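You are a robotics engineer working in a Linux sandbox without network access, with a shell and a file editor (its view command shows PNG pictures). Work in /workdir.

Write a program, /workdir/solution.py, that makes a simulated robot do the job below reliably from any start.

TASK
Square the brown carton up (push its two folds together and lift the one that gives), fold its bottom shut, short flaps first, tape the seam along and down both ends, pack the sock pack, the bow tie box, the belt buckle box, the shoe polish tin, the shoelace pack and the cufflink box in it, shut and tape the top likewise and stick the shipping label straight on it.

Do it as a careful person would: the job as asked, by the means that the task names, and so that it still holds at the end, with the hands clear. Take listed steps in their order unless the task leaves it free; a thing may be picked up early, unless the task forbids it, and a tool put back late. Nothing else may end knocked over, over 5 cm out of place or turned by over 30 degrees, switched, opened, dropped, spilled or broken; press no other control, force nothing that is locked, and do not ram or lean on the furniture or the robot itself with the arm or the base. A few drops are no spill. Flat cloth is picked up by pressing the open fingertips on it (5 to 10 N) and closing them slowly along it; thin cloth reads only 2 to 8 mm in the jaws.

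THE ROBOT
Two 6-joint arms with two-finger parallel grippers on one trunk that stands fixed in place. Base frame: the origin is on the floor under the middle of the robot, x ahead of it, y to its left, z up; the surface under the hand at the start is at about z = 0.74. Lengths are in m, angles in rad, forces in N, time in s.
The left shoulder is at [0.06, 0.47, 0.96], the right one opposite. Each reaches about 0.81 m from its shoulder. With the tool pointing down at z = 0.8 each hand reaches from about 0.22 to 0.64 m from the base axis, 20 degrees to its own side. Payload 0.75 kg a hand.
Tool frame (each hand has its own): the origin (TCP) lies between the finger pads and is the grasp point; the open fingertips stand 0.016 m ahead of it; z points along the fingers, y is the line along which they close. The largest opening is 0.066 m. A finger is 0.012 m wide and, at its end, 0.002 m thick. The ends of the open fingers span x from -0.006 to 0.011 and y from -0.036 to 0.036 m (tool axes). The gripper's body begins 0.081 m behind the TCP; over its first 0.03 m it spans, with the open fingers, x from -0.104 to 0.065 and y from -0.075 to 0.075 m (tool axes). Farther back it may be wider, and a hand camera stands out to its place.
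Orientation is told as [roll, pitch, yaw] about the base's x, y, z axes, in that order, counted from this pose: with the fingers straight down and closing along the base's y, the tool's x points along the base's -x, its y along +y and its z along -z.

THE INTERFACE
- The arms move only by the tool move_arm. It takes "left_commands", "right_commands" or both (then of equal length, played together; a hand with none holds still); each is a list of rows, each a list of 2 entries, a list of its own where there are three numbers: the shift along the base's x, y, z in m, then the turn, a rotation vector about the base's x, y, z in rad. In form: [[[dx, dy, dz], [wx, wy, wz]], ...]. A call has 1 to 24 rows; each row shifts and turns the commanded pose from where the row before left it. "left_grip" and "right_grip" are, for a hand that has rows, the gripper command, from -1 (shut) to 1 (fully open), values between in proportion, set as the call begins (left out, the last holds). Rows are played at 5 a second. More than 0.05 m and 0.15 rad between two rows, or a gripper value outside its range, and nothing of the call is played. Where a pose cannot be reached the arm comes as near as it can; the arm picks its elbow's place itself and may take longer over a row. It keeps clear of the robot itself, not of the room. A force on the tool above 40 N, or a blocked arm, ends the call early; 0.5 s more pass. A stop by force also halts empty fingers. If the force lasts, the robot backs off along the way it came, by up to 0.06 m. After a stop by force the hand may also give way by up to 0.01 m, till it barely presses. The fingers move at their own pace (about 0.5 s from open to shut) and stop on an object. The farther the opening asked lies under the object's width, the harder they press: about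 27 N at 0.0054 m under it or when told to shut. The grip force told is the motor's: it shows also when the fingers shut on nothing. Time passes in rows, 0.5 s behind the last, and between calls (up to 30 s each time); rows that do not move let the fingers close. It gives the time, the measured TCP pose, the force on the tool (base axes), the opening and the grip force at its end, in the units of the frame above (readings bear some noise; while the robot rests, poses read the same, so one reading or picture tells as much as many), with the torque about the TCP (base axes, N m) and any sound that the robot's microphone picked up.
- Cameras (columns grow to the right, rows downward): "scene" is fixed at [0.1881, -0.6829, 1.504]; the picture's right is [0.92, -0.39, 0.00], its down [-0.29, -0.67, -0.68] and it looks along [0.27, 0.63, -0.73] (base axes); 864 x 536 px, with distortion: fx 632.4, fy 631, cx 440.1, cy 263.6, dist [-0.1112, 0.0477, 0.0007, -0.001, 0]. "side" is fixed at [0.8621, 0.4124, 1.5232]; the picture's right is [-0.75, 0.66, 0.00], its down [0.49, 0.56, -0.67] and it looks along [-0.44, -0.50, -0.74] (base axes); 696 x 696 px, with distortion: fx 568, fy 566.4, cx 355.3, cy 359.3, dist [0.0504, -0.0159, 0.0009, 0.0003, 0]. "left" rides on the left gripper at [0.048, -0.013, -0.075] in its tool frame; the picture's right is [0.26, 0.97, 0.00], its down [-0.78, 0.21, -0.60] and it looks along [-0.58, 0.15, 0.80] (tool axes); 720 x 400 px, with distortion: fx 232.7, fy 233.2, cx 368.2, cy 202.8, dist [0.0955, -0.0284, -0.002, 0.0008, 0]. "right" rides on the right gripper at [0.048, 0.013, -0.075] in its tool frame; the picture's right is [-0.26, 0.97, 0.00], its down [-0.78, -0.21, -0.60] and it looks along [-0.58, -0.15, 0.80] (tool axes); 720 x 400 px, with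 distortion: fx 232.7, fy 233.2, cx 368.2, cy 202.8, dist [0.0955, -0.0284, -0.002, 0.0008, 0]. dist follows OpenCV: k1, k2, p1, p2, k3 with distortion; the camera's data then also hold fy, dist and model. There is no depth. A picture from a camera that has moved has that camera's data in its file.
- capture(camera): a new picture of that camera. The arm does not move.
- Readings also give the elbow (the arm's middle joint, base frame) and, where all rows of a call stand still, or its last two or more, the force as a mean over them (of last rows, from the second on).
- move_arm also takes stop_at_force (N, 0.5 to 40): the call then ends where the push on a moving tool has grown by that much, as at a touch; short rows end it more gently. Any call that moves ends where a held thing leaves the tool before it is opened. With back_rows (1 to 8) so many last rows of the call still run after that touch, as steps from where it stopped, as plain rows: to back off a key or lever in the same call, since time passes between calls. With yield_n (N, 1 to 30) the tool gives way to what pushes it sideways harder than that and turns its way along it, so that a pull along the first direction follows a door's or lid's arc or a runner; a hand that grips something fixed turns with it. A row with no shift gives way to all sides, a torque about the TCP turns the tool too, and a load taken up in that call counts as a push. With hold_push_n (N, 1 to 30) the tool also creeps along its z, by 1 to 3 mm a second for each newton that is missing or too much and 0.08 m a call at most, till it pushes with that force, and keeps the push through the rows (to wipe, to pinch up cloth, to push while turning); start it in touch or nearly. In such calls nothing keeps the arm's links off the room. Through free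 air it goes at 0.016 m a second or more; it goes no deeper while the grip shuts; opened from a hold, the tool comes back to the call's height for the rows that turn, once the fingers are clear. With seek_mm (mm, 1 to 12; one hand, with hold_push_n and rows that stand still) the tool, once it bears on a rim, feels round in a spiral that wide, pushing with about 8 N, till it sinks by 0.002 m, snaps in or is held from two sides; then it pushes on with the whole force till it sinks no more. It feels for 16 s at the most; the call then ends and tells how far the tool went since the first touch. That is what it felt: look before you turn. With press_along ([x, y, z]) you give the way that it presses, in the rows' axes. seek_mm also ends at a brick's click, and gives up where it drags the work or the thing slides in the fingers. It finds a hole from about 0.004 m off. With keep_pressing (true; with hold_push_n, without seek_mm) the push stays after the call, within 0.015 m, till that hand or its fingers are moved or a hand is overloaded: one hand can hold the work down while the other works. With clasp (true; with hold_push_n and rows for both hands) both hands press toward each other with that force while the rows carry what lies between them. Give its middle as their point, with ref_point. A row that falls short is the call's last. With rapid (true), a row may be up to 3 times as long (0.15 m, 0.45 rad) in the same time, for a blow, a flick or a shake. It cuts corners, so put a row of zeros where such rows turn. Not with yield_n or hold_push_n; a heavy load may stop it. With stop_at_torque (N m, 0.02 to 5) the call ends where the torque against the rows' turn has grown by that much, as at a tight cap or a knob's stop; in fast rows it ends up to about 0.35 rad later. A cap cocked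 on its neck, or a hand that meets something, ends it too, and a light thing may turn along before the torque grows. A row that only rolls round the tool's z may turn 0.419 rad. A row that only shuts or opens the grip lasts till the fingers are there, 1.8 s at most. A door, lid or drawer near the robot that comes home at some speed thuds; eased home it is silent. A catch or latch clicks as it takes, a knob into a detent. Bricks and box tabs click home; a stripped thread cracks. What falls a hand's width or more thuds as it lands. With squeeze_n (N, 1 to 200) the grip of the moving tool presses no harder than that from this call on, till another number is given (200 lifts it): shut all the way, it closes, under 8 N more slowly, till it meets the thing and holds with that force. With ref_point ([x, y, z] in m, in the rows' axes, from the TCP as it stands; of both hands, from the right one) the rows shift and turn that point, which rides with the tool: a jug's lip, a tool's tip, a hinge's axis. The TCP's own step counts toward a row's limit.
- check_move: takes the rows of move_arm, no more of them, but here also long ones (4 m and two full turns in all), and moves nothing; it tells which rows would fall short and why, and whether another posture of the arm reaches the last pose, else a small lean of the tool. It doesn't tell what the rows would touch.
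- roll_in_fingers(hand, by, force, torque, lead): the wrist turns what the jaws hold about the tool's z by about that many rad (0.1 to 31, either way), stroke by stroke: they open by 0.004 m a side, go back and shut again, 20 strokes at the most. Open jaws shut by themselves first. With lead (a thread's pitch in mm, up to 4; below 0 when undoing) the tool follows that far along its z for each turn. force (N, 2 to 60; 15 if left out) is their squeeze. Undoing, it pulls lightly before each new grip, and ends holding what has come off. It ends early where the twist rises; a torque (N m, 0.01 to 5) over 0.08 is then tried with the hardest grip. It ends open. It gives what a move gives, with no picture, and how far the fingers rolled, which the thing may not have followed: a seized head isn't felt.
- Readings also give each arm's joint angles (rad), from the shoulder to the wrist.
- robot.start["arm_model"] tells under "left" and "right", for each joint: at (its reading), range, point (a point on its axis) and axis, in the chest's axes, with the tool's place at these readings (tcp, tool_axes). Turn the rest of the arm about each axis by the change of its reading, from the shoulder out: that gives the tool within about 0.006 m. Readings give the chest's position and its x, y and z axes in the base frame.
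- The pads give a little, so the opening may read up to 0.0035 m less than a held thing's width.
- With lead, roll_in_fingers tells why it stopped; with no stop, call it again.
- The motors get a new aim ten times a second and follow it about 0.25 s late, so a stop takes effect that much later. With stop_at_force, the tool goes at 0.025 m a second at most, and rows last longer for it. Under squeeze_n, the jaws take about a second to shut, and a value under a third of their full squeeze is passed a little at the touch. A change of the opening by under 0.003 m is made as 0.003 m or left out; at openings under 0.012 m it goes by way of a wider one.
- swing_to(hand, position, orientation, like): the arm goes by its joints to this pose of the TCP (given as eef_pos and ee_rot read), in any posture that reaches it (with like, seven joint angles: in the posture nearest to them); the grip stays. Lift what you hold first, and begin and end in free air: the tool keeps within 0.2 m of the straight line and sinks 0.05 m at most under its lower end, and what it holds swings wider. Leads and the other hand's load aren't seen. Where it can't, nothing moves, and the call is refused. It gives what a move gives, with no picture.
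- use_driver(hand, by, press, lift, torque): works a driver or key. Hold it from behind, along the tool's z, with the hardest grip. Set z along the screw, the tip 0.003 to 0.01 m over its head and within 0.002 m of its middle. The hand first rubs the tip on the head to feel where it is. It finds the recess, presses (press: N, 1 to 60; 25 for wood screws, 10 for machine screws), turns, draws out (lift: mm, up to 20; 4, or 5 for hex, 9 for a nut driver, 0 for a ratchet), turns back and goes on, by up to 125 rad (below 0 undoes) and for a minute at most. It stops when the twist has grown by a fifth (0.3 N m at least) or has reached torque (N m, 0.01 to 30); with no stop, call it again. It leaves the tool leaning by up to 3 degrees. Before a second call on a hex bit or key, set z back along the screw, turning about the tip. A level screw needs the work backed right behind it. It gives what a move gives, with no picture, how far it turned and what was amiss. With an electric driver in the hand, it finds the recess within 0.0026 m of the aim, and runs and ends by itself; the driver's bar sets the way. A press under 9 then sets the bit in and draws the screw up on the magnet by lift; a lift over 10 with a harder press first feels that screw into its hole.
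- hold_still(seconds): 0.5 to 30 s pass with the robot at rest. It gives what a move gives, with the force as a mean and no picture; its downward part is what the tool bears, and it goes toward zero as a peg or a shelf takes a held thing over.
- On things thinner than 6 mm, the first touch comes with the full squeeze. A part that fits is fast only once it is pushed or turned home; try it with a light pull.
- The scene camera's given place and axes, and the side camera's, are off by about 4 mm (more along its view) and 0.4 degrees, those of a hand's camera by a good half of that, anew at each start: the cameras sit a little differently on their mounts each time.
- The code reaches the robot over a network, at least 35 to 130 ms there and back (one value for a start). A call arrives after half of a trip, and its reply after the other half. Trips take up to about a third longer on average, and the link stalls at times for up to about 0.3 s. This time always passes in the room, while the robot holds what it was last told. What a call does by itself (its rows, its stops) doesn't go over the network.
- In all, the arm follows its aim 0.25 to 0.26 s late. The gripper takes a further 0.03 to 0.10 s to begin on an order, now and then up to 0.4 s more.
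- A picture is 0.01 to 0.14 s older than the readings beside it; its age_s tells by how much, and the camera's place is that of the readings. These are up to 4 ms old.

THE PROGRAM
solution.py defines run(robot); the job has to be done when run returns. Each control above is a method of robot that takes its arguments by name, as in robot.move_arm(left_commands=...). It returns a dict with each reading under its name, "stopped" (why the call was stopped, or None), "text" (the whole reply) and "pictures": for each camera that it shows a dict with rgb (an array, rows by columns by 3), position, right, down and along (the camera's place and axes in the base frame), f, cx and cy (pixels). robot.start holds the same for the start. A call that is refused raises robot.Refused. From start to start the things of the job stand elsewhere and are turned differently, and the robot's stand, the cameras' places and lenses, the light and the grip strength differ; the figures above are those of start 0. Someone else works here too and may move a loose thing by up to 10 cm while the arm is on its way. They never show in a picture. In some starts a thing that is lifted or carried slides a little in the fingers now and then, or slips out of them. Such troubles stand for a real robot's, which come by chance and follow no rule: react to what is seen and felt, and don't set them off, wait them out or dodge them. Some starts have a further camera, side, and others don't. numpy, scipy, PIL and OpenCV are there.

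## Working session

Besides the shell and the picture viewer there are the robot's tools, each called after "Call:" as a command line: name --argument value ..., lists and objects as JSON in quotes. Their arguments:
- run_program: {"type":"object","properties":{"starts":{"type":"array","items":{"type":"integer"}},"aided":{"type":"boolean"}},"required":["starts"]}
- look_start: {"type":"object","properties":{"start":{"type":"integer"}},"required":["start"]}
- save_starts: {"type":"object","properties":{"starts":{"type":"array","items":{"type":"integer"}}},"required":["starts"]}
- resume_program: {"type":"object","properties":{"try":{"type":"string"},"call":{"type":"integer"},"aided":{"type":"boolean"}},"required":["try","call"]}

Start 0 reads:
clock: 0.0
left_eef_pos: [0.3112, 0.1696, 1.0425]
left_ee_rot: [0.016, 0.012, -0.002]
left_force: [-0.6, 1.3, -0.6]
left_moment: [-0.02, 0.01, 0.04]
left_width: 0.066
left_grip_force: 0.1
left_joint angles: [0.874, 0.124, 0.0, 1.473, 0.0, 1.566, 0.873]
left_elbow: [0.122, 0.3961, 1.2501]
right_eef_pos: [0.3335, -0.1148, 1.0356]
right_ee_rot: [-0.017, 0.014, 0.005]
right_force: [-0.2, 0.5, 0.7]
right_moment: [-0.01, -0.03, 0.0]
right_width: 0.066
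right_grip_force: 0.2
right_joint angles: [0.915, 0.328, 0.0, 1.21, 0.002, 1.628, 0.909]
right_elbow: [0.153, -0.349, 1.225]
chest position: [0.0001, -0.0, 0.96]
chest axes: [[1.0, 0.0004, 0.0], [-0.0004, 1.0, 0.0], [0.0, 0.0, 1.0]]
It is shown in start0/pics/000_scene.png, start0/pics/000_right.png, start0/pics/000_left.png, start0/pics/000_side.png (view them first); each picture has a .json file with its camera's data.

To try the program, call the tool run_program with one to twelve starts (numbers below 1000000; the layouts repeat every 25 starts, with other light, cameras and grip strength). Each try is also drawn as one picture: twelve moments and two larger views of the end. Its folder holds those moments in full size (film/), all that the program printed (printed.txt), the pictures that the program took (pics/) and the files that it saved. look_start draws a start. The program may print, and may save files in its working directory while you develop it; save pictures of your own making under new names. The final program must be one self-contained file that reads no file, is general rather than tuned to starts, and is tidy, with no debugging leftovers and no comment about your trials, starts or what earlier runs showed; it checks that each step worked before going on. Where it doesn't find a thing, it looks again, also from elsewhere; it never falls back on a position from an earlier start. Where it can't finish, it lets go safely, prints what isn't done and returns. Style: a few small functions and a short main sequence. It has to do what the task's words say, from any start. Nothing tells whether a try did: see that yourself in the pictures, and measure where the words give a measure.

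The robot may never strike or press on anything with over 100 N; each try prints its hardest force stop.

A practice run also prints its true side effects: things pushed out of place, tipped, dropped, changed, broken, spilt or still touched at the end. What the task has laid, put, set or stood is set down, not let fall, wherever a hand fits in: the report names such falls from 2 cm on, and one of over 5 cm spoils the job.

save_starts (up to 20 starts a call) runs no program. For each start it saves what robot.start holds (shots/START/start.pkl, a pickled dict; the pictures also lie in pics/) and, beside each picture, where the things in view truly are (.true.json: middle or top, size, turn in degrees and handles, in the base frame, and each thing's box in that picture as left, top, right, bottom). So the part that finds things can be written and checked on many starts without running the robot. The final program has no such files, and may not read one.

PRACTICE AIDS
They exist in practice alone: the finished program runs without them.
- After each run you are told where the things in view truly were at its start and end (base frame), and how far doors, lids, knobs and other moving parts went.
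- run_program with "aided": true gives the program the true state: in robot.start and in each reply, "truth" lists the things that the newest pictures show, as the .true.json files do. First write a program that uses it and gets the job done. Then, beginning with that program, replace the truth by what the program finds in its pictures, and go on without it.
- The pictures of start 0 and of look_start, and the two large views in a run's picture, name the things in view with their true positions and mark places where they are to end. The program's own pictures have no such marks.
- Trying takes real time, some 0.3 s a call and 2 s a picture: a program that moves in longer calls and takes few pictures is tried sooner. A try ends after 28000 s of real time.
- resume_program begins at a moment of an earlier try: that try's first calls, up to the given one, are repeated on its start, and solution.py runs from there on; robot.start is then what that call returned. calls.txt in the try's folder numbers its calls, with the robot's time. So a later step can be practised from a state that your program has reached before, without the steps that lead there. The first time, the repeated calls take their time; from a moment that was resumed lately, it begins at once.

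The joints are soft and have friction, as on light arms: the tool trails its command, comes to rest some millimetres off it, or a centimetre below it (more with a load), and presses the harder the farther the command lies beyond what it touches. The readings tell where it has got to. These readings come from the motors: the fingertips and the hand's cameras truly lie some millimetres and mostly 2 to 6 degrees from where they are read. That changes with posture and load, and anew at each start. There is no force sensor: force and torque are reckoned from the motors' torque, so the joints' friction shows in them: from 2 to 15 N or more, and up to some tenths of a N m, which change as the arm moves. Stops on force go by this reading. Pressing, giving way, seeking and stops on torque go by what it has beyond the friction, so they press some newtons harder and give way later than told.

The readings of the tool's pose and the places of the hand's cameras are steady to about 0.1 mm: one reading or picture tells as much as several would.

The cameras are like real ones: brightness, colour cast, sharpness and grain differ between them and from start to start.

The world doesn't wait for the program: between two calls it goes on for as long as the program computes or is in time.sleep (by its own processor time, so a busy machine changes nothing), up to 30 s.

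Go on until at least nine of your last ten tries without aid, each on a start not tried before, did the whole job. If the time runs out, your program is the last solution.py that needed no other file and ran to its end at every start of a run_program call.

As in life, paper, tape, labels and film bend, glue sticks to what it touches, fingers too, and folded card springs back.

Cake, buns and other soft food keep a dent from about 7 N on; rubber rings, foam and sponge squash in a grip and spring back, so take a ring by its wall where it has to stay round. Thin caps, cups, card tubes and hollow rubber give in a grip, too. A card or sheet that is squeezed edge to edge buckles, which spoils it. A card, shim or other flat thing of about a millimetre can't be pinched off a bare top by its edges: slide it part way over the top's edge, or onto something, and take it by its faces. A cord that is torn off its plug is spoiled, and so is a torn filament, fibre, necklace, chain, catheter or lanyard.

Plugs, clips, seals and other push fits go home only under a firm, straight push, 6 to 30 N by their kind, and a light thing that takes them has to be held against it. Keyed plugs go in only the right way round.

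```bash
cd /workdir; ls -laR . | head -50; nproc; free -g; python3 -c "import cv2, scipy, numpy; print(cv2.__version__, scipy.__version__, numpy.__version__)"
```

```text
.:
total 16
drwxr-xr-x  4 agent agent 4096 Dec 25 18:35 .
drwxr-xr-x 22 root  root  4096 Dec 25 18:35 ..
drwxr-xr-x  2 agent agent 4096 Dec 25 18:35 pics
drwxr-xr-x  3 agent agent 4096 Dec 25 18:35 start0

./pics:
total 8
drwxr-xr-x 2 agent agent 4096 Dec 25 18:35 .
drwxr-xr-x 4 agent agent 4096 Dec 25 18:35 ..

./start0:
total 12
drwxr-xr-x 3 agent agent 4096 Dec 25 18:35 .
drwxr-xr-x 4 agent agent 4096 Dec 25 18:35 ..
drwxr-xr-x 2 agent agent 4096 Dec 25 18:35 pics

./start0/pics:
total 1880
drwxr-xr-x 2 agent agent   4096 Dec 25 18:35 .
drwxr-xr-x 3 agent agent   4096 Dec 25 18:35 ..
-rw-r--r-- 1 agent agent    275 Jan  1  1970 000_left.json
-rw-r--r-- 1 agent agent 361108 Jan  1  1970 000_left.png
-rw-r--r-- 1 agent agent    279 Jan  1  1970 000_right.json
-rw-r--r-- 1 agent agent 385328 Jan  1  1970 000_right.png
-rw-r--r-- 1 agent agent    273 Jan  1  1970 000_scene.json
-rw-r--r-- 1 agent agent 588410 Jan  1  1970 000_scene.png
-rw-r--r-- 1 agent agent    275 Jan  1  1970 000_side.json
-rw-r--r-- 1 agent agent 553799 Jan  1  1970 000_side.png
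2
               total        used        free      shared  buff/cache   available
Mem:               3           0           3           0           0           3
Swap:              0           0           0
4.12.0 1.16.1 2.3.5
```

View /workdir/start0/pics/000_scene.png

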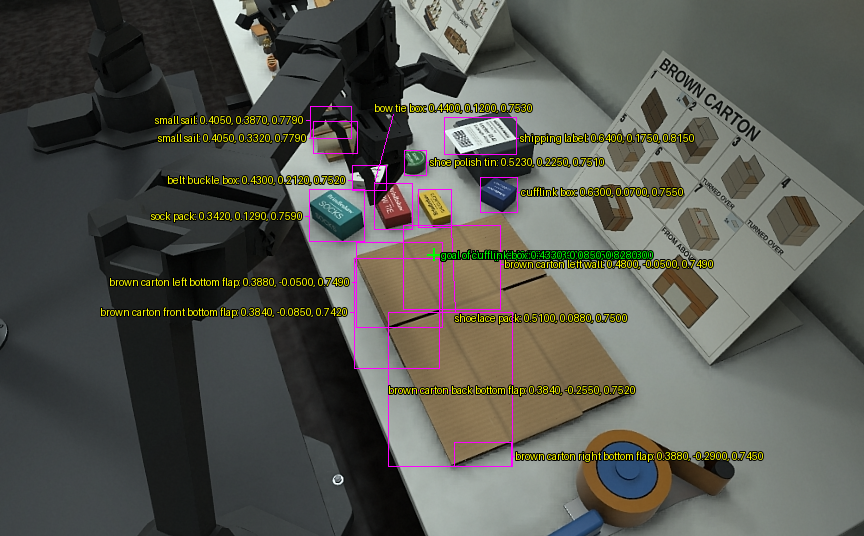

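View /workdir/start0/pics/000_side.png

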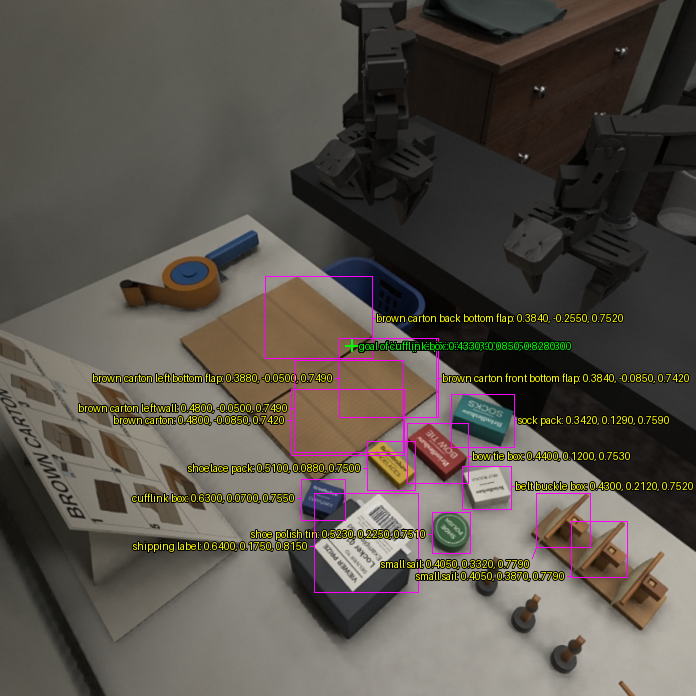

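View /workdir/start0/pics/000_left.png

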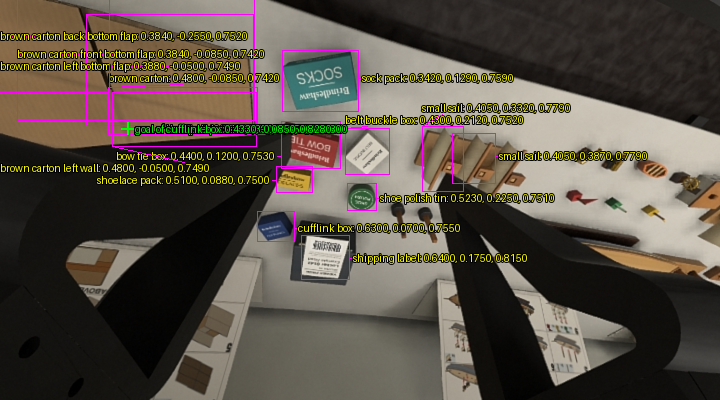

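View /workdir/start0/pics/000_right.png

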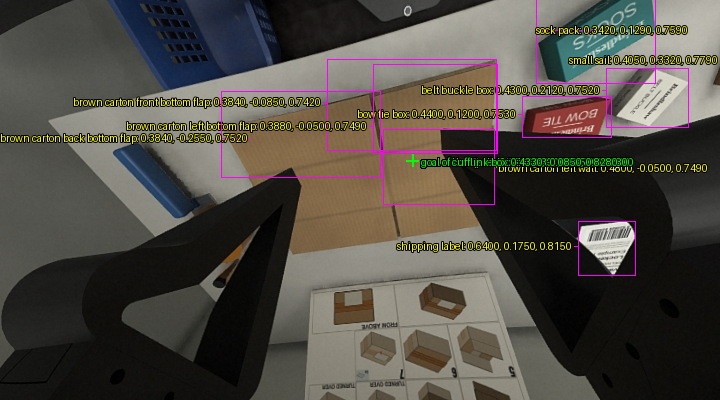

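Call:
save_starts --starts '[0,1,2,3,4,5,6,7,8,9,10,11,12]'

```text
shots/0: start.pkl, pics/000_scene.true.json, pics/000_right.true.json, pics/000_left.true.json, pics/000_side.true.json
shots/1: start.pkl, pics/000_scene.true.json, pics/000_right.true.json, pics/000_left.true.json, pics/000_side.true.json
shots/2: start.pkl, pics/000_scene.true.json, pics/000_right.true.json, pics/000_left.true.json, pics/000_side.true.json
shots/3: start.pkl, pics/000_scene.true.json, pics/000_right.true.json, pics/000_left.true.json, pics/000_side.true.json
shots/4: start.pkl, pics/000_scene.true.json, pics/000_right.true.json, pics/000_left.true.json, pics/000_side.true.json
shots/5: start.pkl, pics/000_scene.true.json, pics/000_right.true.json, pics/000_left.true.json, pics/000_side.true.json
shots/6: start.pkl, pics/000_scene.true.json, pics/000_right.true.json, pics/000_left.true.json, pics/000_side.true.json
shots/7: start.pkl, pics/000_scene.true.json, pics/000_right.true.json, pics/000_left.true.json, pics/000_side.true.json
shots/8: start.pkl, pics/000_scene.true.json, pics/000_right.true.json, pics/000_left.true.json, pics/000_side.true.json
shots/9: start.pkl, pics/000_scene.true.json, pics/000_right.true.json, pics/000_left.true.json, pics/000_side.true.json
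shots/10: start.pkl, pics/000_scene.true.json, pics/000_right.true.json, pics/000_left.true.json, pics/000_side.true.json
shots/11: start.pkl, pics/000_scene.true.json, pics/000_right.true.json, pics/000_left.true.json, pics/000_side.true.json
shots/12: start.pkl, pics/000_scene.true.json, pics/000_right.true.json, pics/000_left.true.json, pics/000_side.true.json
```

```bash
cd /workdir; cat start0/pics/*.json; ls -R shots | head -30; ls pics | head -30
```

```text
{"position": [0.2632, 0.1548, 1.1172], "right": [-0.2538, 0.967, 0.0195], "down": [0.7839, 0.1938, 0.5899], "along": [0.5667, 0.1651, -0.8072], "f": 232.7, "cx": 368.2, "cy": 202.8, "fy": 233.2, "dist": [0.0955, -0.0284, -0.002, 0.0008, 0], "model": "radial", "age_s": 0.104}{"position": [0.2863, -0.1019, 1.1106], "right": [0.2516, 0.9676, -0.0211], "down": [0.7852, -0.1914, 0.5889], "along": [0.5658, -0.1646, -0.8079], "f": 232.7, "cx": 368.2, "cy": 202.8, "fy": 233.2, "dist": [0.0955, -0.0284, -0.002, 0.0008, 0], "model": "radial", "age_s": 0.107}{"position": [0.1881, -0.6829, 1.504], "right": [0.9199, -0.392, 0.0], "down": [-0.287, -0.6735, -0.6811], "along": [0.267, 0.6266, -0.7322], "f": 632.4, "cx": 440.1, "cy": 263.6, "fy": 631.0, "dist": [-0.1112, 0.0477, 0.0007, -0.001, 0], "model": "radial", "age_s": 0.112}{"position": [0.8621, 0.4124, 1.5232], "right": [-0.749, 0.6626, 0.0], "down": [0.4932, 0.5575, -0.6678], "along": [-0.4425, -0.5001, -0.7444], "f": 568.0, "cx": 355.3, "cy": 359.3, "fy": 566.4, "dist": [0.0504, -0.0159, 0.0009, 0.0003, 0], "model": "radial", "age_s": 0.101}shots:
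0
1
10
11
12
2
3
4
5
6
7
8
9

shots/0:
pics
start.pkl

shots/0/pics:
000_left.json
000_left.png
000_left.true.json
000_right.json
000_right.png
000_right.true.json
000_scene.json
000_scene.png
000_scene.true.json
000_side.json
```

```bash
cd /workdir; python3 -c "
import json
d=json.load(open('shots/0/pics/000_scene.true.json'))
print(type(d))
if isinstance(d,dict):
    for k,v in d.items(): print(k, v)
else:
    for v in d: print(v)
import pickle
s=pickle.load(open('shots/0/start.pkl','rb'))
for k,v in s.items():
    if k!='pictures': print(k, v)
print(s['pictures']['scene'].keys())
"
```

```text
<class 'dict'>
time_s 0.0
things [{'name': 'brown carton', 'centre': [0.48, -0.085, 0.742], 'size': [0.24, 0.106, 0.004], 'yaw': -90.0, 'tilt': 0, 'foot_top_z': [0.74, 0.743]}, {'name': 'sock pack', 'centre': [0.342, 0.129, 0.759], 'size': [0.085, 0.05, 0.038], 'yaw': -67.0, 'tilt': 0, 'foot_top_z': [0.74, 0.778], 'box': [309, 189, 364, 241]}, {'name': 'brown carton inside', 'top': [0.433, -0.085, 0.828], 'size': [0.228, 0.158], 'yaw': -90.0}, {'name': 'bow tie box', 'centre': [0.44, 0.12, 0.753], 'size': [0.085, 0.048, 0.026], 'yaw': -92.0, 'tilt': 0, 'foot_top_z': [0.74, 0.766], 'box': [374, 183, 412, 229]}, {'name': 'belt buckle box', 'centre': [0.43, 0.212, 0.752], 'size': [0.056, 0.05, 0.024], 'yaw': -29.0, 'tilt': 0, 'foot_top_z': [0.74, 0.764], 'box': [352, 165, 386, 190]}, {'name': 'shoe polish tin', 'centre': [0.523, 0.225, 0.751], 'size': [0.053, 0.053, 0.022], 'yaw': -90.0, 'tilt': 0, 'foot_top_z': [0.74, 0.762], 'box': [404, 150, 426, 175]}, {'name': 'shoelace pack', 'centre': [0.51, 0.088, 0.75], 'size': [0.075, 0.034, 0.02], 'yaw': 89.0, 'tilt': 0, 'foot_top_z': [0.74, 0.76], 'box': [418, 189, 451, 227]}, {'name': 'cufflink box', 'centre': [0.63, 0.07, 0.755], 'size':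 [0.05, 0.044, 0.03], 'yaw': 119.0, 'tilt': 0, 'foot_top_z': [0.74, 0.77], 'box': [480, 177, 517, 212]}, {'name': 'shipping label', 'centre': [0.64, 0.175, 0.815], 'size': [0.076, 0.114, 0.0], 'yaw': -90.0, 'tilt': 0, 'foot_top_z': [0.814, 0.816], 'box': [444, 117, 516, 154]}, {'name': 'brown carton front bottom flap', 'centre': [0.384, -0.085, 0.742], 'handles': [[0.349, -0.046, 0.742]], 'moves': 'turns', 'axis': [0.0, 1.0, 0.0], 'pivot': [0.427, -0.085, 0.742], 'now': 0.0, 'shut_open': [90.0, 0.0], 'box': [354, 258, 439, 368]}, {'name': 'brown carton left bottom flap', 'centre': [0.388, -0.05, 0.749], 'handles': [[0.353, -0.077, 0.75]], 'moves': 'turns', 'axis': [0.0, -1.0, 0.03], 'pivot': [0.431, -0.05, 0.749], 'now': 0.0, 'shut_open': [90.0, 0.0], 'box': [356, 242, 442, 327]}, {'name': 'small sail', 'centre': [0.405, 0.332, 0.779], 'size': [0.041, 0.096, 0.043], 'yaw': -90.0, 'tilt': 0, 'foot_top_z': [0.758, 0.801], 'box': [313, 121, 357, 153]}, {'name': 'brown carton back bottom flap', 'centre': [0.384, -0.255, 0.752], 'handles': [[0.349, -0.294, 0.752]], 'moves': 'turns', 'axis': [0.0, -1.0, 0.0], 'pivot': [0.427, -0.255, 0.752], 'now': 0.0, 'shut_open': [90.0, 0.0], 'box': [388, 312, 512, 466]}, {'name': 'brown carton left wall', 'centre': [0.48, -0.05, 0.749], 'moves': 'turns', 'axis': [-1.0, 0.0, 0.0], 'pivot': [0.48, -0.135, 0.75], 'now': 2.0, 'shut_open': [90.0, 0.0], 'box': [403, 225, 500, 309]}, {'name': 'brown carton right bottom flap', 'centre': [0.388, -0.29, 0.745], 'handles': [[0.353, -0.263, 0.744]], 'moves': 'turns', 'axis': [0.0, 1.0, -0.03], 'pivot': [0.431, -0.29, 0.745], 'now': -0.0, 'shut_open': [90.0, 0.0], 'box': [454, 442, 511, 466]}, {'name': 'small sail', 'centre': [0.405, 0.387, 0.779], 'size': [0.041, 0.096, 0.043], 'yaw': -90.0, 'tilt': 0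, 'foot_top_z': [0.758, 0.801], 'box': [310, 106, 351, 138]}]
stopped None
text clock: 0.0
left_eef_pos: [0.3112, 0.1696, 1.0425]
left_ee_rot: [0.016, 0.012, -0.002]
left_force: [-0.6, 1.3, -0.6]
left_moment: [-0.02, 0.01, 0.04]
left_width: 0.066
left_grip_force: 0.1
left_joint angles: [0.874, 0.124, 0.0, 1.473, 0.0, 1.566, 0.873]
left_elbow: [0.122, 0.3961, 1.2501]
right_eef_pos: [0.3335, -0.1148, 1.0356]
right_ee_rot: [-0.017, 0.014, 0.005]
right_force: [-0.2, 0.5, 0.7]
right_moment: [-0.01, -0.03, 0.0]
right_width: 0.066
right_grip_force: 0.2
right_joint angles: [0.915, 0.328, 0.0, 1.21, 0.002, 1.628, 0.909]
right_elbow: [0.153, -0.349, 1.225]
chest position: [0.0001, -0.0, 0.96]
chest axes: [[1.0, 0.0004, 0.0], [-0.0004, 1.0, 0.0], [0.0, 0.0, 1.0]]
clock 0.0
left_eef_pos [0.3112, 0.1696, 1.0425]
left_ee_rot [0.016, 0.012, -0.002]
left_force [-0.6, 1.3, -0.6]
left_moment [-0.02, 0.01, 0.04]
left_width 0.066
left_grip_force 0.1
left_joint angles [0.874, 0.124, 0.0, 1.473, 0.0, 1.566, 0.873]
left_elbow [0.122, 0.3961, 1.2501]
right_eef_pos [0.3335, -0.1148, 1.0356]
right_ee_rot [-0.017, 0.014, 0.005]
right_force [-0.2, 0.5, 0.7]
right_moment [-0.01, -0.03, 0.0]
right_width 0.066
right_grip_force 0.2
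right_joint angles [0.915, 0.328, 0.0, 1.21, 0.002, 1.628, 0.909]
right_elbow [0.153, -0.349, 1.225]
chest position [0.0001, -0.0, 0.96]
chest axes [[1.0, 0.0004, 0.0], [-0.0004, 1.0, 0.0], [0.0, 0.0, 1.0]]
arm_model {'left': {'at': [0.87458, 0.12409, 0.0, 1.47341, -0.00017, 1.56556, 0.87179], 'range': [[-3.05433, 3.05433], [-1.81514, 1.22173], [0.0, 0.0], [0.03491, 3.10669], [-3.05433, 3.05433], [-1.8326, 2.19911], [-3.05433, 3.05433]], 'point': [[0.06, 0.47, -0.048], [0.06, 0.47, 0.0], [0.06, 0.47, 0.0], [0.1217, 0.3962, 0.2903], [0.2499, 0.2428, 0.285], [0.314, 0.1661, 0.2823], [0.3126, 0.1678, 0.1776]], 'axis': [[0.0, 0.0, -1.0], [0.7673, 0.6413, 0.0], [0.0, 0.0, 0.0], [0.7673, 0.6413, 0.0], [-0.641, 0.7671, 0.0266], [0.7673, 0.6412, 0.0002], [0.0136, -0.0165, 0.9998]], 'slides': [False, False, False, False, False, False, False], 'tcp': [0.3114, 0.1694, 0.0826], 'tool_axes': [[-0.9999, 0.0019, 0.0128], [0.0021, 0.9999, 0.0165], [-0.0128, 0.0165, -0.9998]]}, 'right': {'at': [0.91403, 0.3276, 0.0, 1.20899, 0.00122, 1.62874, 0.90862], 'range': [[-3.05433, 3.05433], [-1.81514, 1.22173], [0.0, 0.0], [0.03491, 3.10669], [-3.05433, 3.05433], [-1.8326, 2.19911], [-3.05433, 3.05433]], 'point': [[0.06, -0.47, -0.0481], [0.06, -0.47, 0.0], [0.06, -0.47, 0.0], [0.1534, -0.3489, 0.2649], [0.2754, -0.1906, 0.2718], [0.3364, -0.1115, 0.2752], [0.3348, -0.1134, 0.1705]], 'axis': [[0.0, 0.0, 1.0], [-0.7919, 0.6106, 0.0], [0.0, 0.0, 0.0], [-0.7919, 0.6106, 0.0], [0.6103, 0.7915, 0.0344], [-0.792, 0.6106, 0.0011], [-0.0153, -0.018, -0.9997]], 'slides': [False, False, False, False, False, False, False], 'tcp': [0.3335, -0.1151, 0.0755], 'tool_axes': [[-0.9999, -0.0045, 0.0146], [-0.0048, 0.9998, -0.0179], [-0.0145, -0.018, -0.9997]]}}
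dict_keys(['position', 'right', 'down', 'along', 'f', 'cx', 'cy', 'fy', 'dist', 'model', 'age_s', 'rgb'])
```

Call:
save_starts --starts '[13,14,15,16,17,18,19,20,21,22,23,24]'

```text
shots/13: start.pkl, pics/000_scene.true.json, pics/000_right.true.json, pics/000_left.true.json, pics/000_side.true.json
shots/14: start.pkl, pics/000_scene.true.json, pics/000_right.true.json, pics/000_left.true.json, pics/000_side.true.json
shots/15: start.pkl, pics/000_scene.true.json, pics/000_right.true.json, pics/000_left.true.json, pics/000_side.true.json
shots/16: start.pkl, pics/000_scene.true.json, pics/000_right.true.json, pics/000_left.true.json, pics/000_side.true.json
shots/17: start.pkl, pics/000_scene.true.json, pics/000_right.true.json, pics/000_left.true.json, pics/000_side.true.json
shots/18: start.pkl, pics/000_scene.true.json, pics/000_right.true.json, pics/000_left.true.json, pics/000_side.true.json
shots/19: start.pkl, pics/000_scene.true.json, pics/000_right.true.json, pics/000_left.true.json, pics/000_side.true.json
shots/20: start.pkl, pics/000_scene.true.json, pics/000_right.true.json, pics/000_left.true.json, pics/000_side.true.json
shots/21: start.pkl, pics/000_scene.true.json, pics/000_right.true.json, pics/000_left.true.json, pics/000_side.true.json
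shots/22: start.pkl, pics/000_scene.true.json, pics/000_right.true.json, pics/000_left.true.json, pics/000_side.true.json
shots/23: start.pkl, pics/000_scene.true.json, pics/000_right.true.json, pics/000_left.true.json, pics/000_side.true.json
shots/24: start.pkl, pics/000_scene.true.json, pics/000_right.true.json, pics/000_left.true.json, pics/000_side.true.json
```

```bash
cd /workdir; python3 -c "
import json,pickle,glob
import numpy as np
for i in range(25):
    T={}
    for f in glob.glob(f'shots/{i}/pics/*.true.json'):
        for t in json.load(open(f))['things']:
            T[t['name']]=t
    s=pickle.load(open(f'shots/{i}/start.pkl','rb'))
    print(i, list(s['pictures']), 'L',s['left_eef_pos'],'R',s['right_eef_pos'], s['chest position'], s['pictures']['scene']['position'], s['pictures']['scene']['rgb'].shape)
    c=T['brown carton']; print('   carton',c['centre'],c['size'],c['yaw'], 'inside',T.get('brown carton inside'))
    print('   ', '; '.join(f\"{n.split()[0]} {t.get('centre')[:2]} {t.get('yaw')}\" for n,t in T.items() if 'carton' not in n))
"
```

```text
0 ['scene', 'right', 'left', 'side'] L [0.3112, 0.1696, 1.0425] R [0.3335, -0.1148, 1.0356] [0.0001, -0.0, 0.96] [ 0.1881 -0.6829  1.504 ] (536, 864, 3)
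   carton [0.48, -0.085, 0.742] [0.24, 0.106, 0.004] -90.0 inside {'name': 'brown carton inside', 'top': [0.433, -0.085, 0.828], 'size': [0.228, 0.158], 'yaw': -90.0}
    sock [0.342, 0.129] -67.0; bow [0.44, 0.12] -92.0; belt [0.43, 0.212] -29.0; shoe [0.523, 0.225] -90.0; shoelace [0.51, 0.088] 89.0; cufflink [0.63, 0.07] 119.0; shipping [0.64, 0.175] -90.0; small [0.405, 0.387] -90.0
1 ['scene', 'right', 'left', 'side'] L [0.3672, 0.1994, 1.0277] R [0.2722, -0.0969, 1.0557] [-0.0, 0.0, 0.9602] [-0.0484  0.3801  1.5384] (536, 864, 3)
   carton [0.468, -0.1, 0.742] [0.24, 0.106, 0.004] -65.0 inside {'name': 'brown carton inside', 'top': [0.425, -0.12, 0.828], 'size': [0.228, 0.158], 'yaw': -65.0}
    sock [0.352, 0.13] -177.0; bow [0.463, 0.122] -141.0; belt [0.427, 0.224] 52.0; shoe [0.511, 0.233] -92.0; shoelace [0.561, 0.13] -71.0; cufflink [0.312, 0.27] -97.0; shipping [0.649, 0.141] -82.0; small [0.405, 0.441] -90.0; topmast [0.54, 0.305] -70.0; sail [0.405, 0.385] -90.0
2 ['scene', 'right', 'left', 'side'] L [0.3518, 0.0267, 1.0006] R [0.348, -0.3627, 1.0032] [0.0001, 0.0001, 0.9599] [0.0096 0.1932 1.6424] (536, 864, 3)
   carton [0.355, -0.232, 0.742] [0.24, 0.106, 0.004] -87.0 inside {'name': 'brown carton inside', 'top': [0.308, -0.234, 0.828], 'size': [0.228, 0.158], 'yaw': -87.0}
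    sock [0.302, -0.048] -93.0; bow [0.393, -0.05] 162.0; belt [0.618, -0.181] -121.0; shoe [0.403, 0.05] -110.0; shoelace [0.497, 0.006] 146.0; cufflink [0.287, 0.057] -97.0; shipping [0.593, 0.047] -97.0; small [0.355, 0.236] -90.0; topmast [0.49, 0.155] -70.0
3 ['scene', 'right', 'left', 'side'] L [0.3485, 0.6897, 1.0422] R [0.3818, -0.237, 1.0114] [-0.0001, 0.0001, 0.9598] [ 0.3214 -0.7556  1.5709] (536, 864, 3)
   carton [0.468, -0.167, 0.742] [0.24, 0.106, 0.004] -75.0 inside {'name': 'brown carton inside', 'top': [0.422, -0.179, 0.828], 'size': [0.228, 0.158], 'yaw': -75.0}
    sock [0.296, 0.029] -93.0; bow [0.373, 0.067] -99.0; belt [0.377, 0.177] -94.0; shoe [0.49, 0.178] -99.0; shoelace [0.503, 0.055] -41.0; cufflink [0.297, 0.187] -91.0; shipping [0.628, 0.096] -80.0; lifeboat [0.305, 0.665] -100.0; ship [0.5, 0.645] -90.0
4 ['scene', 'right', 'left', 'side'] L [0.2758, 0.0884, 1.0693] R [0.3247, -0.1387, 1.0368] [0.0001, 0.0, 0.96] [ 0.2554 -0.6856  1.6197] (536, 864, 3)
   carton [0.497, -0.168, 0.742] [0.24, 0.106, 0.004] -108.0 inside {'name': 'brown carton inside', 'top': [0.452, -0.153, 0.828], 'size': [0.228, 0.158], 'yaw': -108.0}
    sock [0.299, -0.048] -53.0; bow [0.384, 0.064] -101.0; belt [0.379, 0.183] 97.0; shoe [0.48, 0.191] -98.0; shoelace [0.517, 0.055] -98.0; cufflink [0.286, 0.1] -173.0; shipping [0.635, 0.119] -75.0; small [0.355, 0.281] -90.0
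5 ['scene', 'right', 'left', 'side'] L [0.3374, 0.1028, 0.9818] R [0.2618, -0.1236, 1.0789] [-0.0, -0.0, 0.96] [ 0.0624 -0.7579  1.4341] (536, 864, 3)
   carton [0.422, -0.145, 0.742] [0.24, 0.106, 0.004] -72.0 inside {'name': 'brown carton inside', 'top': [0.377, -0.16, 0.828], 'size': [0.228, 0.158], 'yaw': -72.0}
    sock [0.306, 0.055] 84.0; bow [0.394, 0.072] -105.0; belt [0.588, 0.01] -174.0; shoe [0.523, 0.125] -113.0; shoelace [0.486, 0.044] -160.0; cufflink [0.348, 0.176] 146.0; shipping [0.62, 0.139] -93.0; small [0.355, 0.336] -90.0; topmast [0.49, 0.315] -80.0; sail [0.355, 0.335] -90.0
6 ['scene', 'right', 'left', 'side'] L [0.3214, 0.7231, 1.072] R [0.3283, -0.1297, 1.05] [-0.0001, 0.0001, 0.9601] [-0.1574  0.7914  2.0237] (536, 864, 3)
   carton [0.386, -0.121, 0.742] [0.24, 0.106, 0.004] -79.0 inside {'name': 'brown carton inside', 'top': [0.34, -0.13, 0.828], 'size': [0.228, 0.158], 'yaw': -79.0}
    sock [0.336, 0.082] 123.0; bow [0.462, 0.098] -94.0; belt [0.444, 0.243] -89.0; shoe [0.564, 0.219] -71.0; shoelace [0.567, 0.129] 35.0; cufflink [0.336, 0.225] -75.0; shipping [0.681, 0.146] -80.0; lifeboat [0.355, 0.715] -100.0
7 ['scene', 'right', 'left', 'side'] L [0.3414, 0.0886, 1.0002] R [0.4018, -0.1944, 0.9746] [0.0002, -0.0, 0.9601] [ 0.2494 -0.8376  1.3976] (536, 864, 3)
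   carton [0.43, -0.135, 0.742] [0.24, 0.106, 0.004] -90.0 inside {'name': 'brown carton inside', 'top': [0.383, -0.135, 0.828], 'size': [0.228, 0.158], 'yaw': -90.0}
    sock [0.305, 0.07] -87.0; bow [0.39, 0.07] -92.0; belt [0.39, 0.177] -87.0; shoe [0.493, 0.037] -67.0; shoelace [0.596, -0.021] -93.0; cufflink [0.31, 0.2] 180.0; shipping [0.59, 0.125] -90.0
8 ['scene', 'right', 'left', 'side'] L [0.3287, 0.1307, 1.0356] R [0.3688, -0.1949, 0.972] [-0.0001, -0.0001, 0.96] [ 0.1389 -0.7797  1.4371] (536, 864, 3)
   carton [0.43, -0.135, 0.742] [0.24, 0.106, 0.004] -90.0 inside {'name': 'brown carton inside', 'top': [0.383, -0.135, 0.828], 'size': [0.228, 0.158], 'yaw': -90.0}
    sock [0.305, 0.07] -87.0; bow [0.4, 0.062] 86.0; belt [0.394, 0.2] 141.0; shoe [0.473, 0.175] -90.0; shoelace [0.49, 0.057] 12.0; cufflink [0.304, 0.198] 100.0; shipping [0.59, 0.125] -90.0
9 ['scene', 'right', 'left', 'side'] L [0.3481, 0.0568, 1.0324] R [0.4269, -0.3323, 0.9773] [0.0001, -0.0001, 0.9601] [ 0.2466 -0.9132  1.528 ] (536, 864, 3)
   carton [0.574, -0.297, 0.742] [0.24, 0.106, 0.004] -92.0 inside {'name': 'brown carton inside', 'top': [0.527, -0.295, 0.828], 'size': [0.228, 0.158], 'yaw': -92.0}
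    sock [0.342, -0.022] -84.0; bow [0.387, -0.153] -91.0; belt [0.445, 0.036] -87.0; shoe [0.546, 0.01] -94.0; shoelace [0.501, -0.094] -156.0; cufflink [0.31, 0.101] 12.0; shipping [0.64, -0.085] -85.0; small [0.405, 0.186] -90.0
10 ['scene', 'right', 'left', 'side'] L [0.3115, 0.1682, 1.0549] R [0.3352, -0.1075, 0.9877] [0.0002, 0.0001, 0.9599] [ 0.3625 -0.7506  1.5167] (536, 864, 3)
   carton [0.418, -0.131, 0.742] [0.24, 0.106, 0.004] -93.0 inside {'name': 'brown carton inside', 'top': [0.371, -0.129, 0.828], 'size': [0.228, 0.158], 'yaw': -93.0}
    sock [0.353, 0.123] -84.0; bow [0.464, 0.084] -84.0; belt [0.437, 0.25] 15.0; shoe [0.574, 0.196] -96.0; shoelace [0.575, 0.038] -111.0; cufflink [0.343, 0.215] -107.0; shipping [0.673, 0.154] -85.0
11 ['scene', 'right', 'left', 'side'] L [0.3751, 0.1835, 1.0018] R [0.2732, -0.0948, 1.07] [0.0001, 0.0, 0.96] [ 0.3688 -0.7728  1.4279] (536, 864, 3)
   carton [0.48, -0.085, 0.742] [0.24, 0.106, 0.004] -90.0 inside {'name': 'brown carton inside', 'top': [0.433, -0.085, 0.828], 'size': [0.228, 0.158], 'yaw': -90.0}
    sock [0.356, 0.097] 85.0; bow [0.44, 0.12] -92.0; belt [0.44, 0.227] -87.0; shoe [0.507, 0.178] -87.0; shoelace [0.61, 0.275] 0.0; cufflink [0.318, 0.214] 92.0; shipping [0.64, 0.175] -90.0; small [0.405, 0.442] -90.0; topmast [0.54, 0.365] -80.0; sail [0.405, 0.385] -90.0
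12 ['scene', 'right', 'left', 'side'] L [0.2779, 0.0805, 1.0729] R [0.3781, -0.1745, 0.9845] [-0.0001, -0.0001, 0.96] [0.8079 0.7807 1.6333] (536, 864, 3)
   carton [0.343, -0.169, 0.742] [0.24, 0.106, 0.004] -70.0 inside {'name': 'brown carton inside', 'top': [0.299, -0.185, 0.828], 'size': [0.228, 0.158], 'yaw': -70.0}
    sock [0.326, 0.052] -101.0; bow [0.431, 0.071] -81.0; belt [0.387, 0.165] -81.0; shoe [0.519, 0.019] 130.0; shoelace [0.274, 0.237] 91.0; cufflink [0.299, 0.144] 173.0; shipping [0.609, 0.135] -91.0
13 ['scene', 'right', 'left', 'side'] L [0.2748, 0.0896, 1.0581] R [0.3789, -0.1745, 0.9876] [0.0001, -0.0, 0.9601] [0.3415 0.8711 1.6797] (536, 864, 3)
   carton [0.428, -0.172, 0.742] [0.24, 0.106, 0.004] -110.0 inside {'name': 'brown carton inside', 'top': [0.384, -0.156, 0.828], 'size': [0.228, 0.158], 'yaw': -110.0}
    sock [0.282, 0.067] -23.0; bow [0.387, 0.084] -91.0; belt [0.398, 0.194] 168.0; shoe [0.498, 0.154] -150.0; shoelace [0.515, 0.02] 21.0; cufflink [0.315, 0.19] -69.0; shipping [0.618, 0.166] -108.0
14 ['scene', 'right', 'left', 'side'] L [0.3354, 0.1098, 0.9794] R [0.3265, -0.1345, 1.0566] [-0.0002, -0.0, 0.9599] [ 0.2459 -0.783   1.4508] (536, 864, 3)
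   carton [0.48, -0.135, 0.742] [0.24, 0.106, 0.004] -90.0 inside {'name': 'brown carton inside', 'top': [0.433, -0.135, 0.828], 'size': [0.228, 0.158], 'yaw': -90.0}
    sock [0.355, 0.07] -87.0; bow [0.441, 0.099] 5.0; belt [0.51, 0.193] -94.0; shoe [0.312, 0.247] -89.0; shoelace [0.446, 0.033] -7.0; cufflink [0.543, 0.098] 154.0; shipping [0.64, 0.125] -90.0; small [0.405, 0.337] -90.0; topmast [0.54, 0.255] -70.0; sail [0.405, 0.335] -90.0
15 ['scene', 'right', 'left', 'side'] L [0.3782, 0.1777, 0.9964] R [0.3376, -0.1005, 1.0273] [-0.0002, -0.0, 0.9602] [0.297  0.9208 1.6165] (536, 864, 3)
   carton [0.368, -0.096, 0.742] [0.24, 0.106, 0.004] -77.0 inside {'name': 'brown carton inside', 'top': [0.323, -0.106, 0.828], 'size': [0.228, 0.158], 'yaw': -77.0}
    sock [0.302, 0.104] 171.0; bow [0.39, 0.122] -88.0; belt [0.391, 0.226] -105.0; shoe [0.479, 0.17] -17.0; shoelace [0.545, 0.075] 17.0; cufflink [0.299, 0.234] 126.0; shipping [0.587, 0.196] -99.0; small [0.355, 0.386] -90.0; topmast [0.49, 0.305] -70.0
16 ['scene', 'right', 'left', 'side'] L [0.3387, 0.1006, 1.0244] R [0.3818, -0.1678, 0.9811] [0.0001, -0.0, 0.96] [ 0.3671 -0.8142  1.5435] (536, 864, 3)
   carton [0.494, -0.139, 0.742] [0.24, 0.106, 0.004] -85.0 inside {'name': 'brown carton inside', 'top': [0.447, -0.143, 0.828], 'size': [0.228, 0.158], 'yaw': -85.0}
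    sock [0.298, -0.032] -97.0; bow [0.393, 0.075] -97.0; belt [0.387, 0.19] -93.0; shoe [0.461, 0.173] -83.0; shoelace [0.501, 0.043] -88.0; cufflink [0.294, 0.176] -76.0; shipping [0.584, 0.16] -77.0; small [0.355, 0.281] -90.0
17 ['scene', 'right', 'left', 'side'] L [0.3403, 0.0947, 0.9834] R [0.3124, -0.1661, 1.0746] [-0.0, 0.0, 0.9599] [-0.2193  0.2753  1.4031] (536, 864, 3)
   carton [0.379, -0.165, 0.742] [0.24, 0.106, 0.004] -85.0 inside {'name': 'brown carton inside', 'top': [0.333, -0.169, 0.828], 'size': [0.228, 0.158], 'yaw': -85.0}
    sock [0.309, 0.064] -84.0; bow [0.398, 0.057] -87.0; belt [0.364, 0.16] -174.0; shoe [0.476, 0.168] -74.0; shoelace [0.507, 0.046] 107.0; cufflink [0.285, 0.179] 26.0; shipping [0.618, 0.115] -74.0; small [0.355, 0.336] -90.0; topmast [0.49, 0.255] -70.0; sail [0.355, 0.335] -90.0
18 ['scene', 'right', 'left', 'side'] L [0.3481, 0.2328, 1.0585] R [0.3317, -0.1197, 1.0294] [-0.0, -0.0001, 0.96] [0.1283 0.6331 1.3833] (536, 864, 3)
   carton [0.452, -0.074, 0.742] [0.24, 0.106, 0.004] -101.0 inside {'name': 'brown carton inside', 'top': [0.405, -0.066, 0.828], 'size': [0.228, 0.158], 'yaw': -101.0}
    sock [0.353, 0.14] -92.0; bow [0.439, 0.126] -88.0; belt [0.44, 0.236] 107.0; shoe [0.567, 0.239] -81.0; shoelace [0.535, 0.151] 0.0; cufflink [0.333, 0.249] -54.0; shipping [0.637, 0.109] -76.0; small [0.405, 0.386] -90.0
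19 ['scene', 'right', 'left', 'side'] L [0.2811, 0.0691, 1.0632] R [0.3491, -0.2295, 1.074] [-0.0001, -0.0001, 0.9599] [ 0.3049 -0.7173  1.6221] (536, 864, 3)
   carton [0.537, -0.216, 0.742] [0.24, 0.106, 0.004] -93.0 inside {'name': 'brown carton inside', 'top': [0.49, -0.214, 0.828], 'size': [0.228, 0.158], 'yaw': -93.0}
    sock [0.355, 0.02] -87.0; bow [0.44, 0.02] -92.0; belt [0.44, 0.127] -87.0; shoe [0.544, 0.137] -33.0; shoelace [0.518, 0.02] -86.0; cufflink [0.313, 0.129] 164.0; shipping [0.64, 0.075] -90.0; small [0.405, 0.287] -90.0
20 ['scene', 'right', 'left', 'side'] L [0.3505, 0.2284, 1.0356] R [0.3295, -0.1266, 0.9808] [-0.0002, 0.0, 0.96] [ 0.2959 -0.7547  1.4592] (536, 864, 3)
   carton [0.456, -0.089, 0.742] [0.24, 0.106, 0.004] -86.0 inside {'name': 'brown carton inside', 'top': [0.409, -0.092, 0.828], 'size': [0.228, 0.158], 'yaw': -86.0}
    sock [0.338, 0.167] -107.0; bow [0.44, 0.103] -104.0; belt [0.432, 0.251] -89.0; shoe [0.518, 0.205] 60.0; shoelace [0.544, 0.097] -123.0; cufflink [0.612, 0.327] -158.0; shipping [0.661, 0.182] -84.0; small [0.405, 0.386] -90.0
21 ['scene', 'right', 'left', 'side'] L [0.3545, 0.2211, 1.0179] R [0.3269, -0.1333, 1.0132] [0.0, 0.0, 0.96] [ 0.1415 -0.7904  1.333 ] (536, 864, 3)
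   carton [0.431, -0.093, 0.742] [0.24, 0.106, 0.004] -87.0 inside {'name': 'brown carton inside', 'top': [0.384, -0.095, 0.828], 'size': [0.228, 0.158], 'yaw': -87.0}
    sock [0.293, 0.097] -100.0; bow [0.39, 0.114] -89.0; belt [0.376, 0.227] -101.0; shoe [0.463, 0.222] -121.0; shoelace [0.492, 0.114] -88.0; cufflink [0.298, 0.201] -76.0; shipping [0.589, 0.131] -61.0; small [0.355, 0.386] -90.0; topmast [0.49, 0.305] -70.0
22 ['scene', 'right', 'left', 'side'] L [0.3519, 0.2252, 0.9856] R [0.3328, -0.1171, 0.997] [0.0, 0.0001, 0.96] [ 0.2688 -0.6339  1.569 ] (536, 864, 3)
   carton [0.48, -0.085, 0.742] [0.24, 0.106, 0.004] -90.0 inside {'name': 'brown carton inside', 'top': [0.433, -0.085, 0.828], 'size': [0.228, 0.158], 'yaw': -90.0}
    sock [0.355, 0.12] -87.0; bow [0.44, 0.12] -92.0; belt [0.44, 0.227] -87.0; shoe [0.523, 0.225] -90.0; shoelace [0.542, 0.14] -146.0; cufflink [0.335, 0.243] -34.0; shipping [0.64, 0.175] -90.0; small [0.405, 0.386] -90.0; sail [0.405, 0.385] -90.0
23 ['scene', 'right', 'left', 'side'] L [0.326, 0.1368, 1.0082] R [0.3278, -0.1306, 1.0348] [0.0001, -0.0, 0.9602] [0.2787 0.6972 1.379 ] (536, 864, 3)
   carton [0.48, -0.085, 0.742] [0.24, 0.106, 0.004] -90.0 inside {'name': 'brown carton inside', 'top': [0.433, -0.085, 0.828], 'size': [0.228, 0.158], 'yaw': -90.0}
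    sock [0.342, 0.091] 6.0; bow [0.44, 0.12] -92.0; belt [0.44, 0.227] -87.0; shoe [0.53, 0.202] 49.0; shoelace [0.527, 0.082] 97.0; cufflink [0.366, 0.241] 98.0; shipping [0.64, 0.175] -90.0; small [0.405, 0.386] -90.0
24 ['scene', 'right', 'left', 'side'] L [0.3642, 0.2762, 1.0111] R [0.3375, -0.1019, 1.0218] [0.0, 0.0001, 0.96] [-0.0256  0.4044  1.5991] (536, 864, 3)
   carton [0.43, -0.035, 0.742] [0.24, 0.106, 0.004] -90.0 inside {'name': 'brown carton inside', 'top': [0.383, -0.035, 0.828], 'size': [0.228, 0.158], 'yaw': -90.0}
    sock [0.289, 0.184] 62.0; bow [0.507, 0.162] 92.0; belt [0.39, 0.277] -87.0; shoe [0.467, 0.264] 97.0; shoelace [0.601, 0.116] -1.0; cufflink [0.305, 0.275] -95.0; shipping [0.59, 0.225] -90.0; small [0.355, 0.436] -90.0; topmast [0.49, 0.355] -70.0
```

```bash
cd /workdir; mkdir -p v; python3 -c "
import cv2, numpy as np
ims=[cv2.resize(cv2.imread(f'shots/{i}/pics/000_scene.png'),(648,402)) for i in range(12)]
rows=[np.hstack(ims[k:k+3]) for k in range(0,12,3)]
cv2.imwrite('v/m.png',np.vstack(rows))
im=cv2.imread('shots/0/pics/000_scene.png')
cv2.imwrite('v/card.png',cv2.resize(im[40:370,560:864],None,fx=4,fy=4,interpolation=cv2.INTER_CUBIC))
"
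```

```text
(no output)
```

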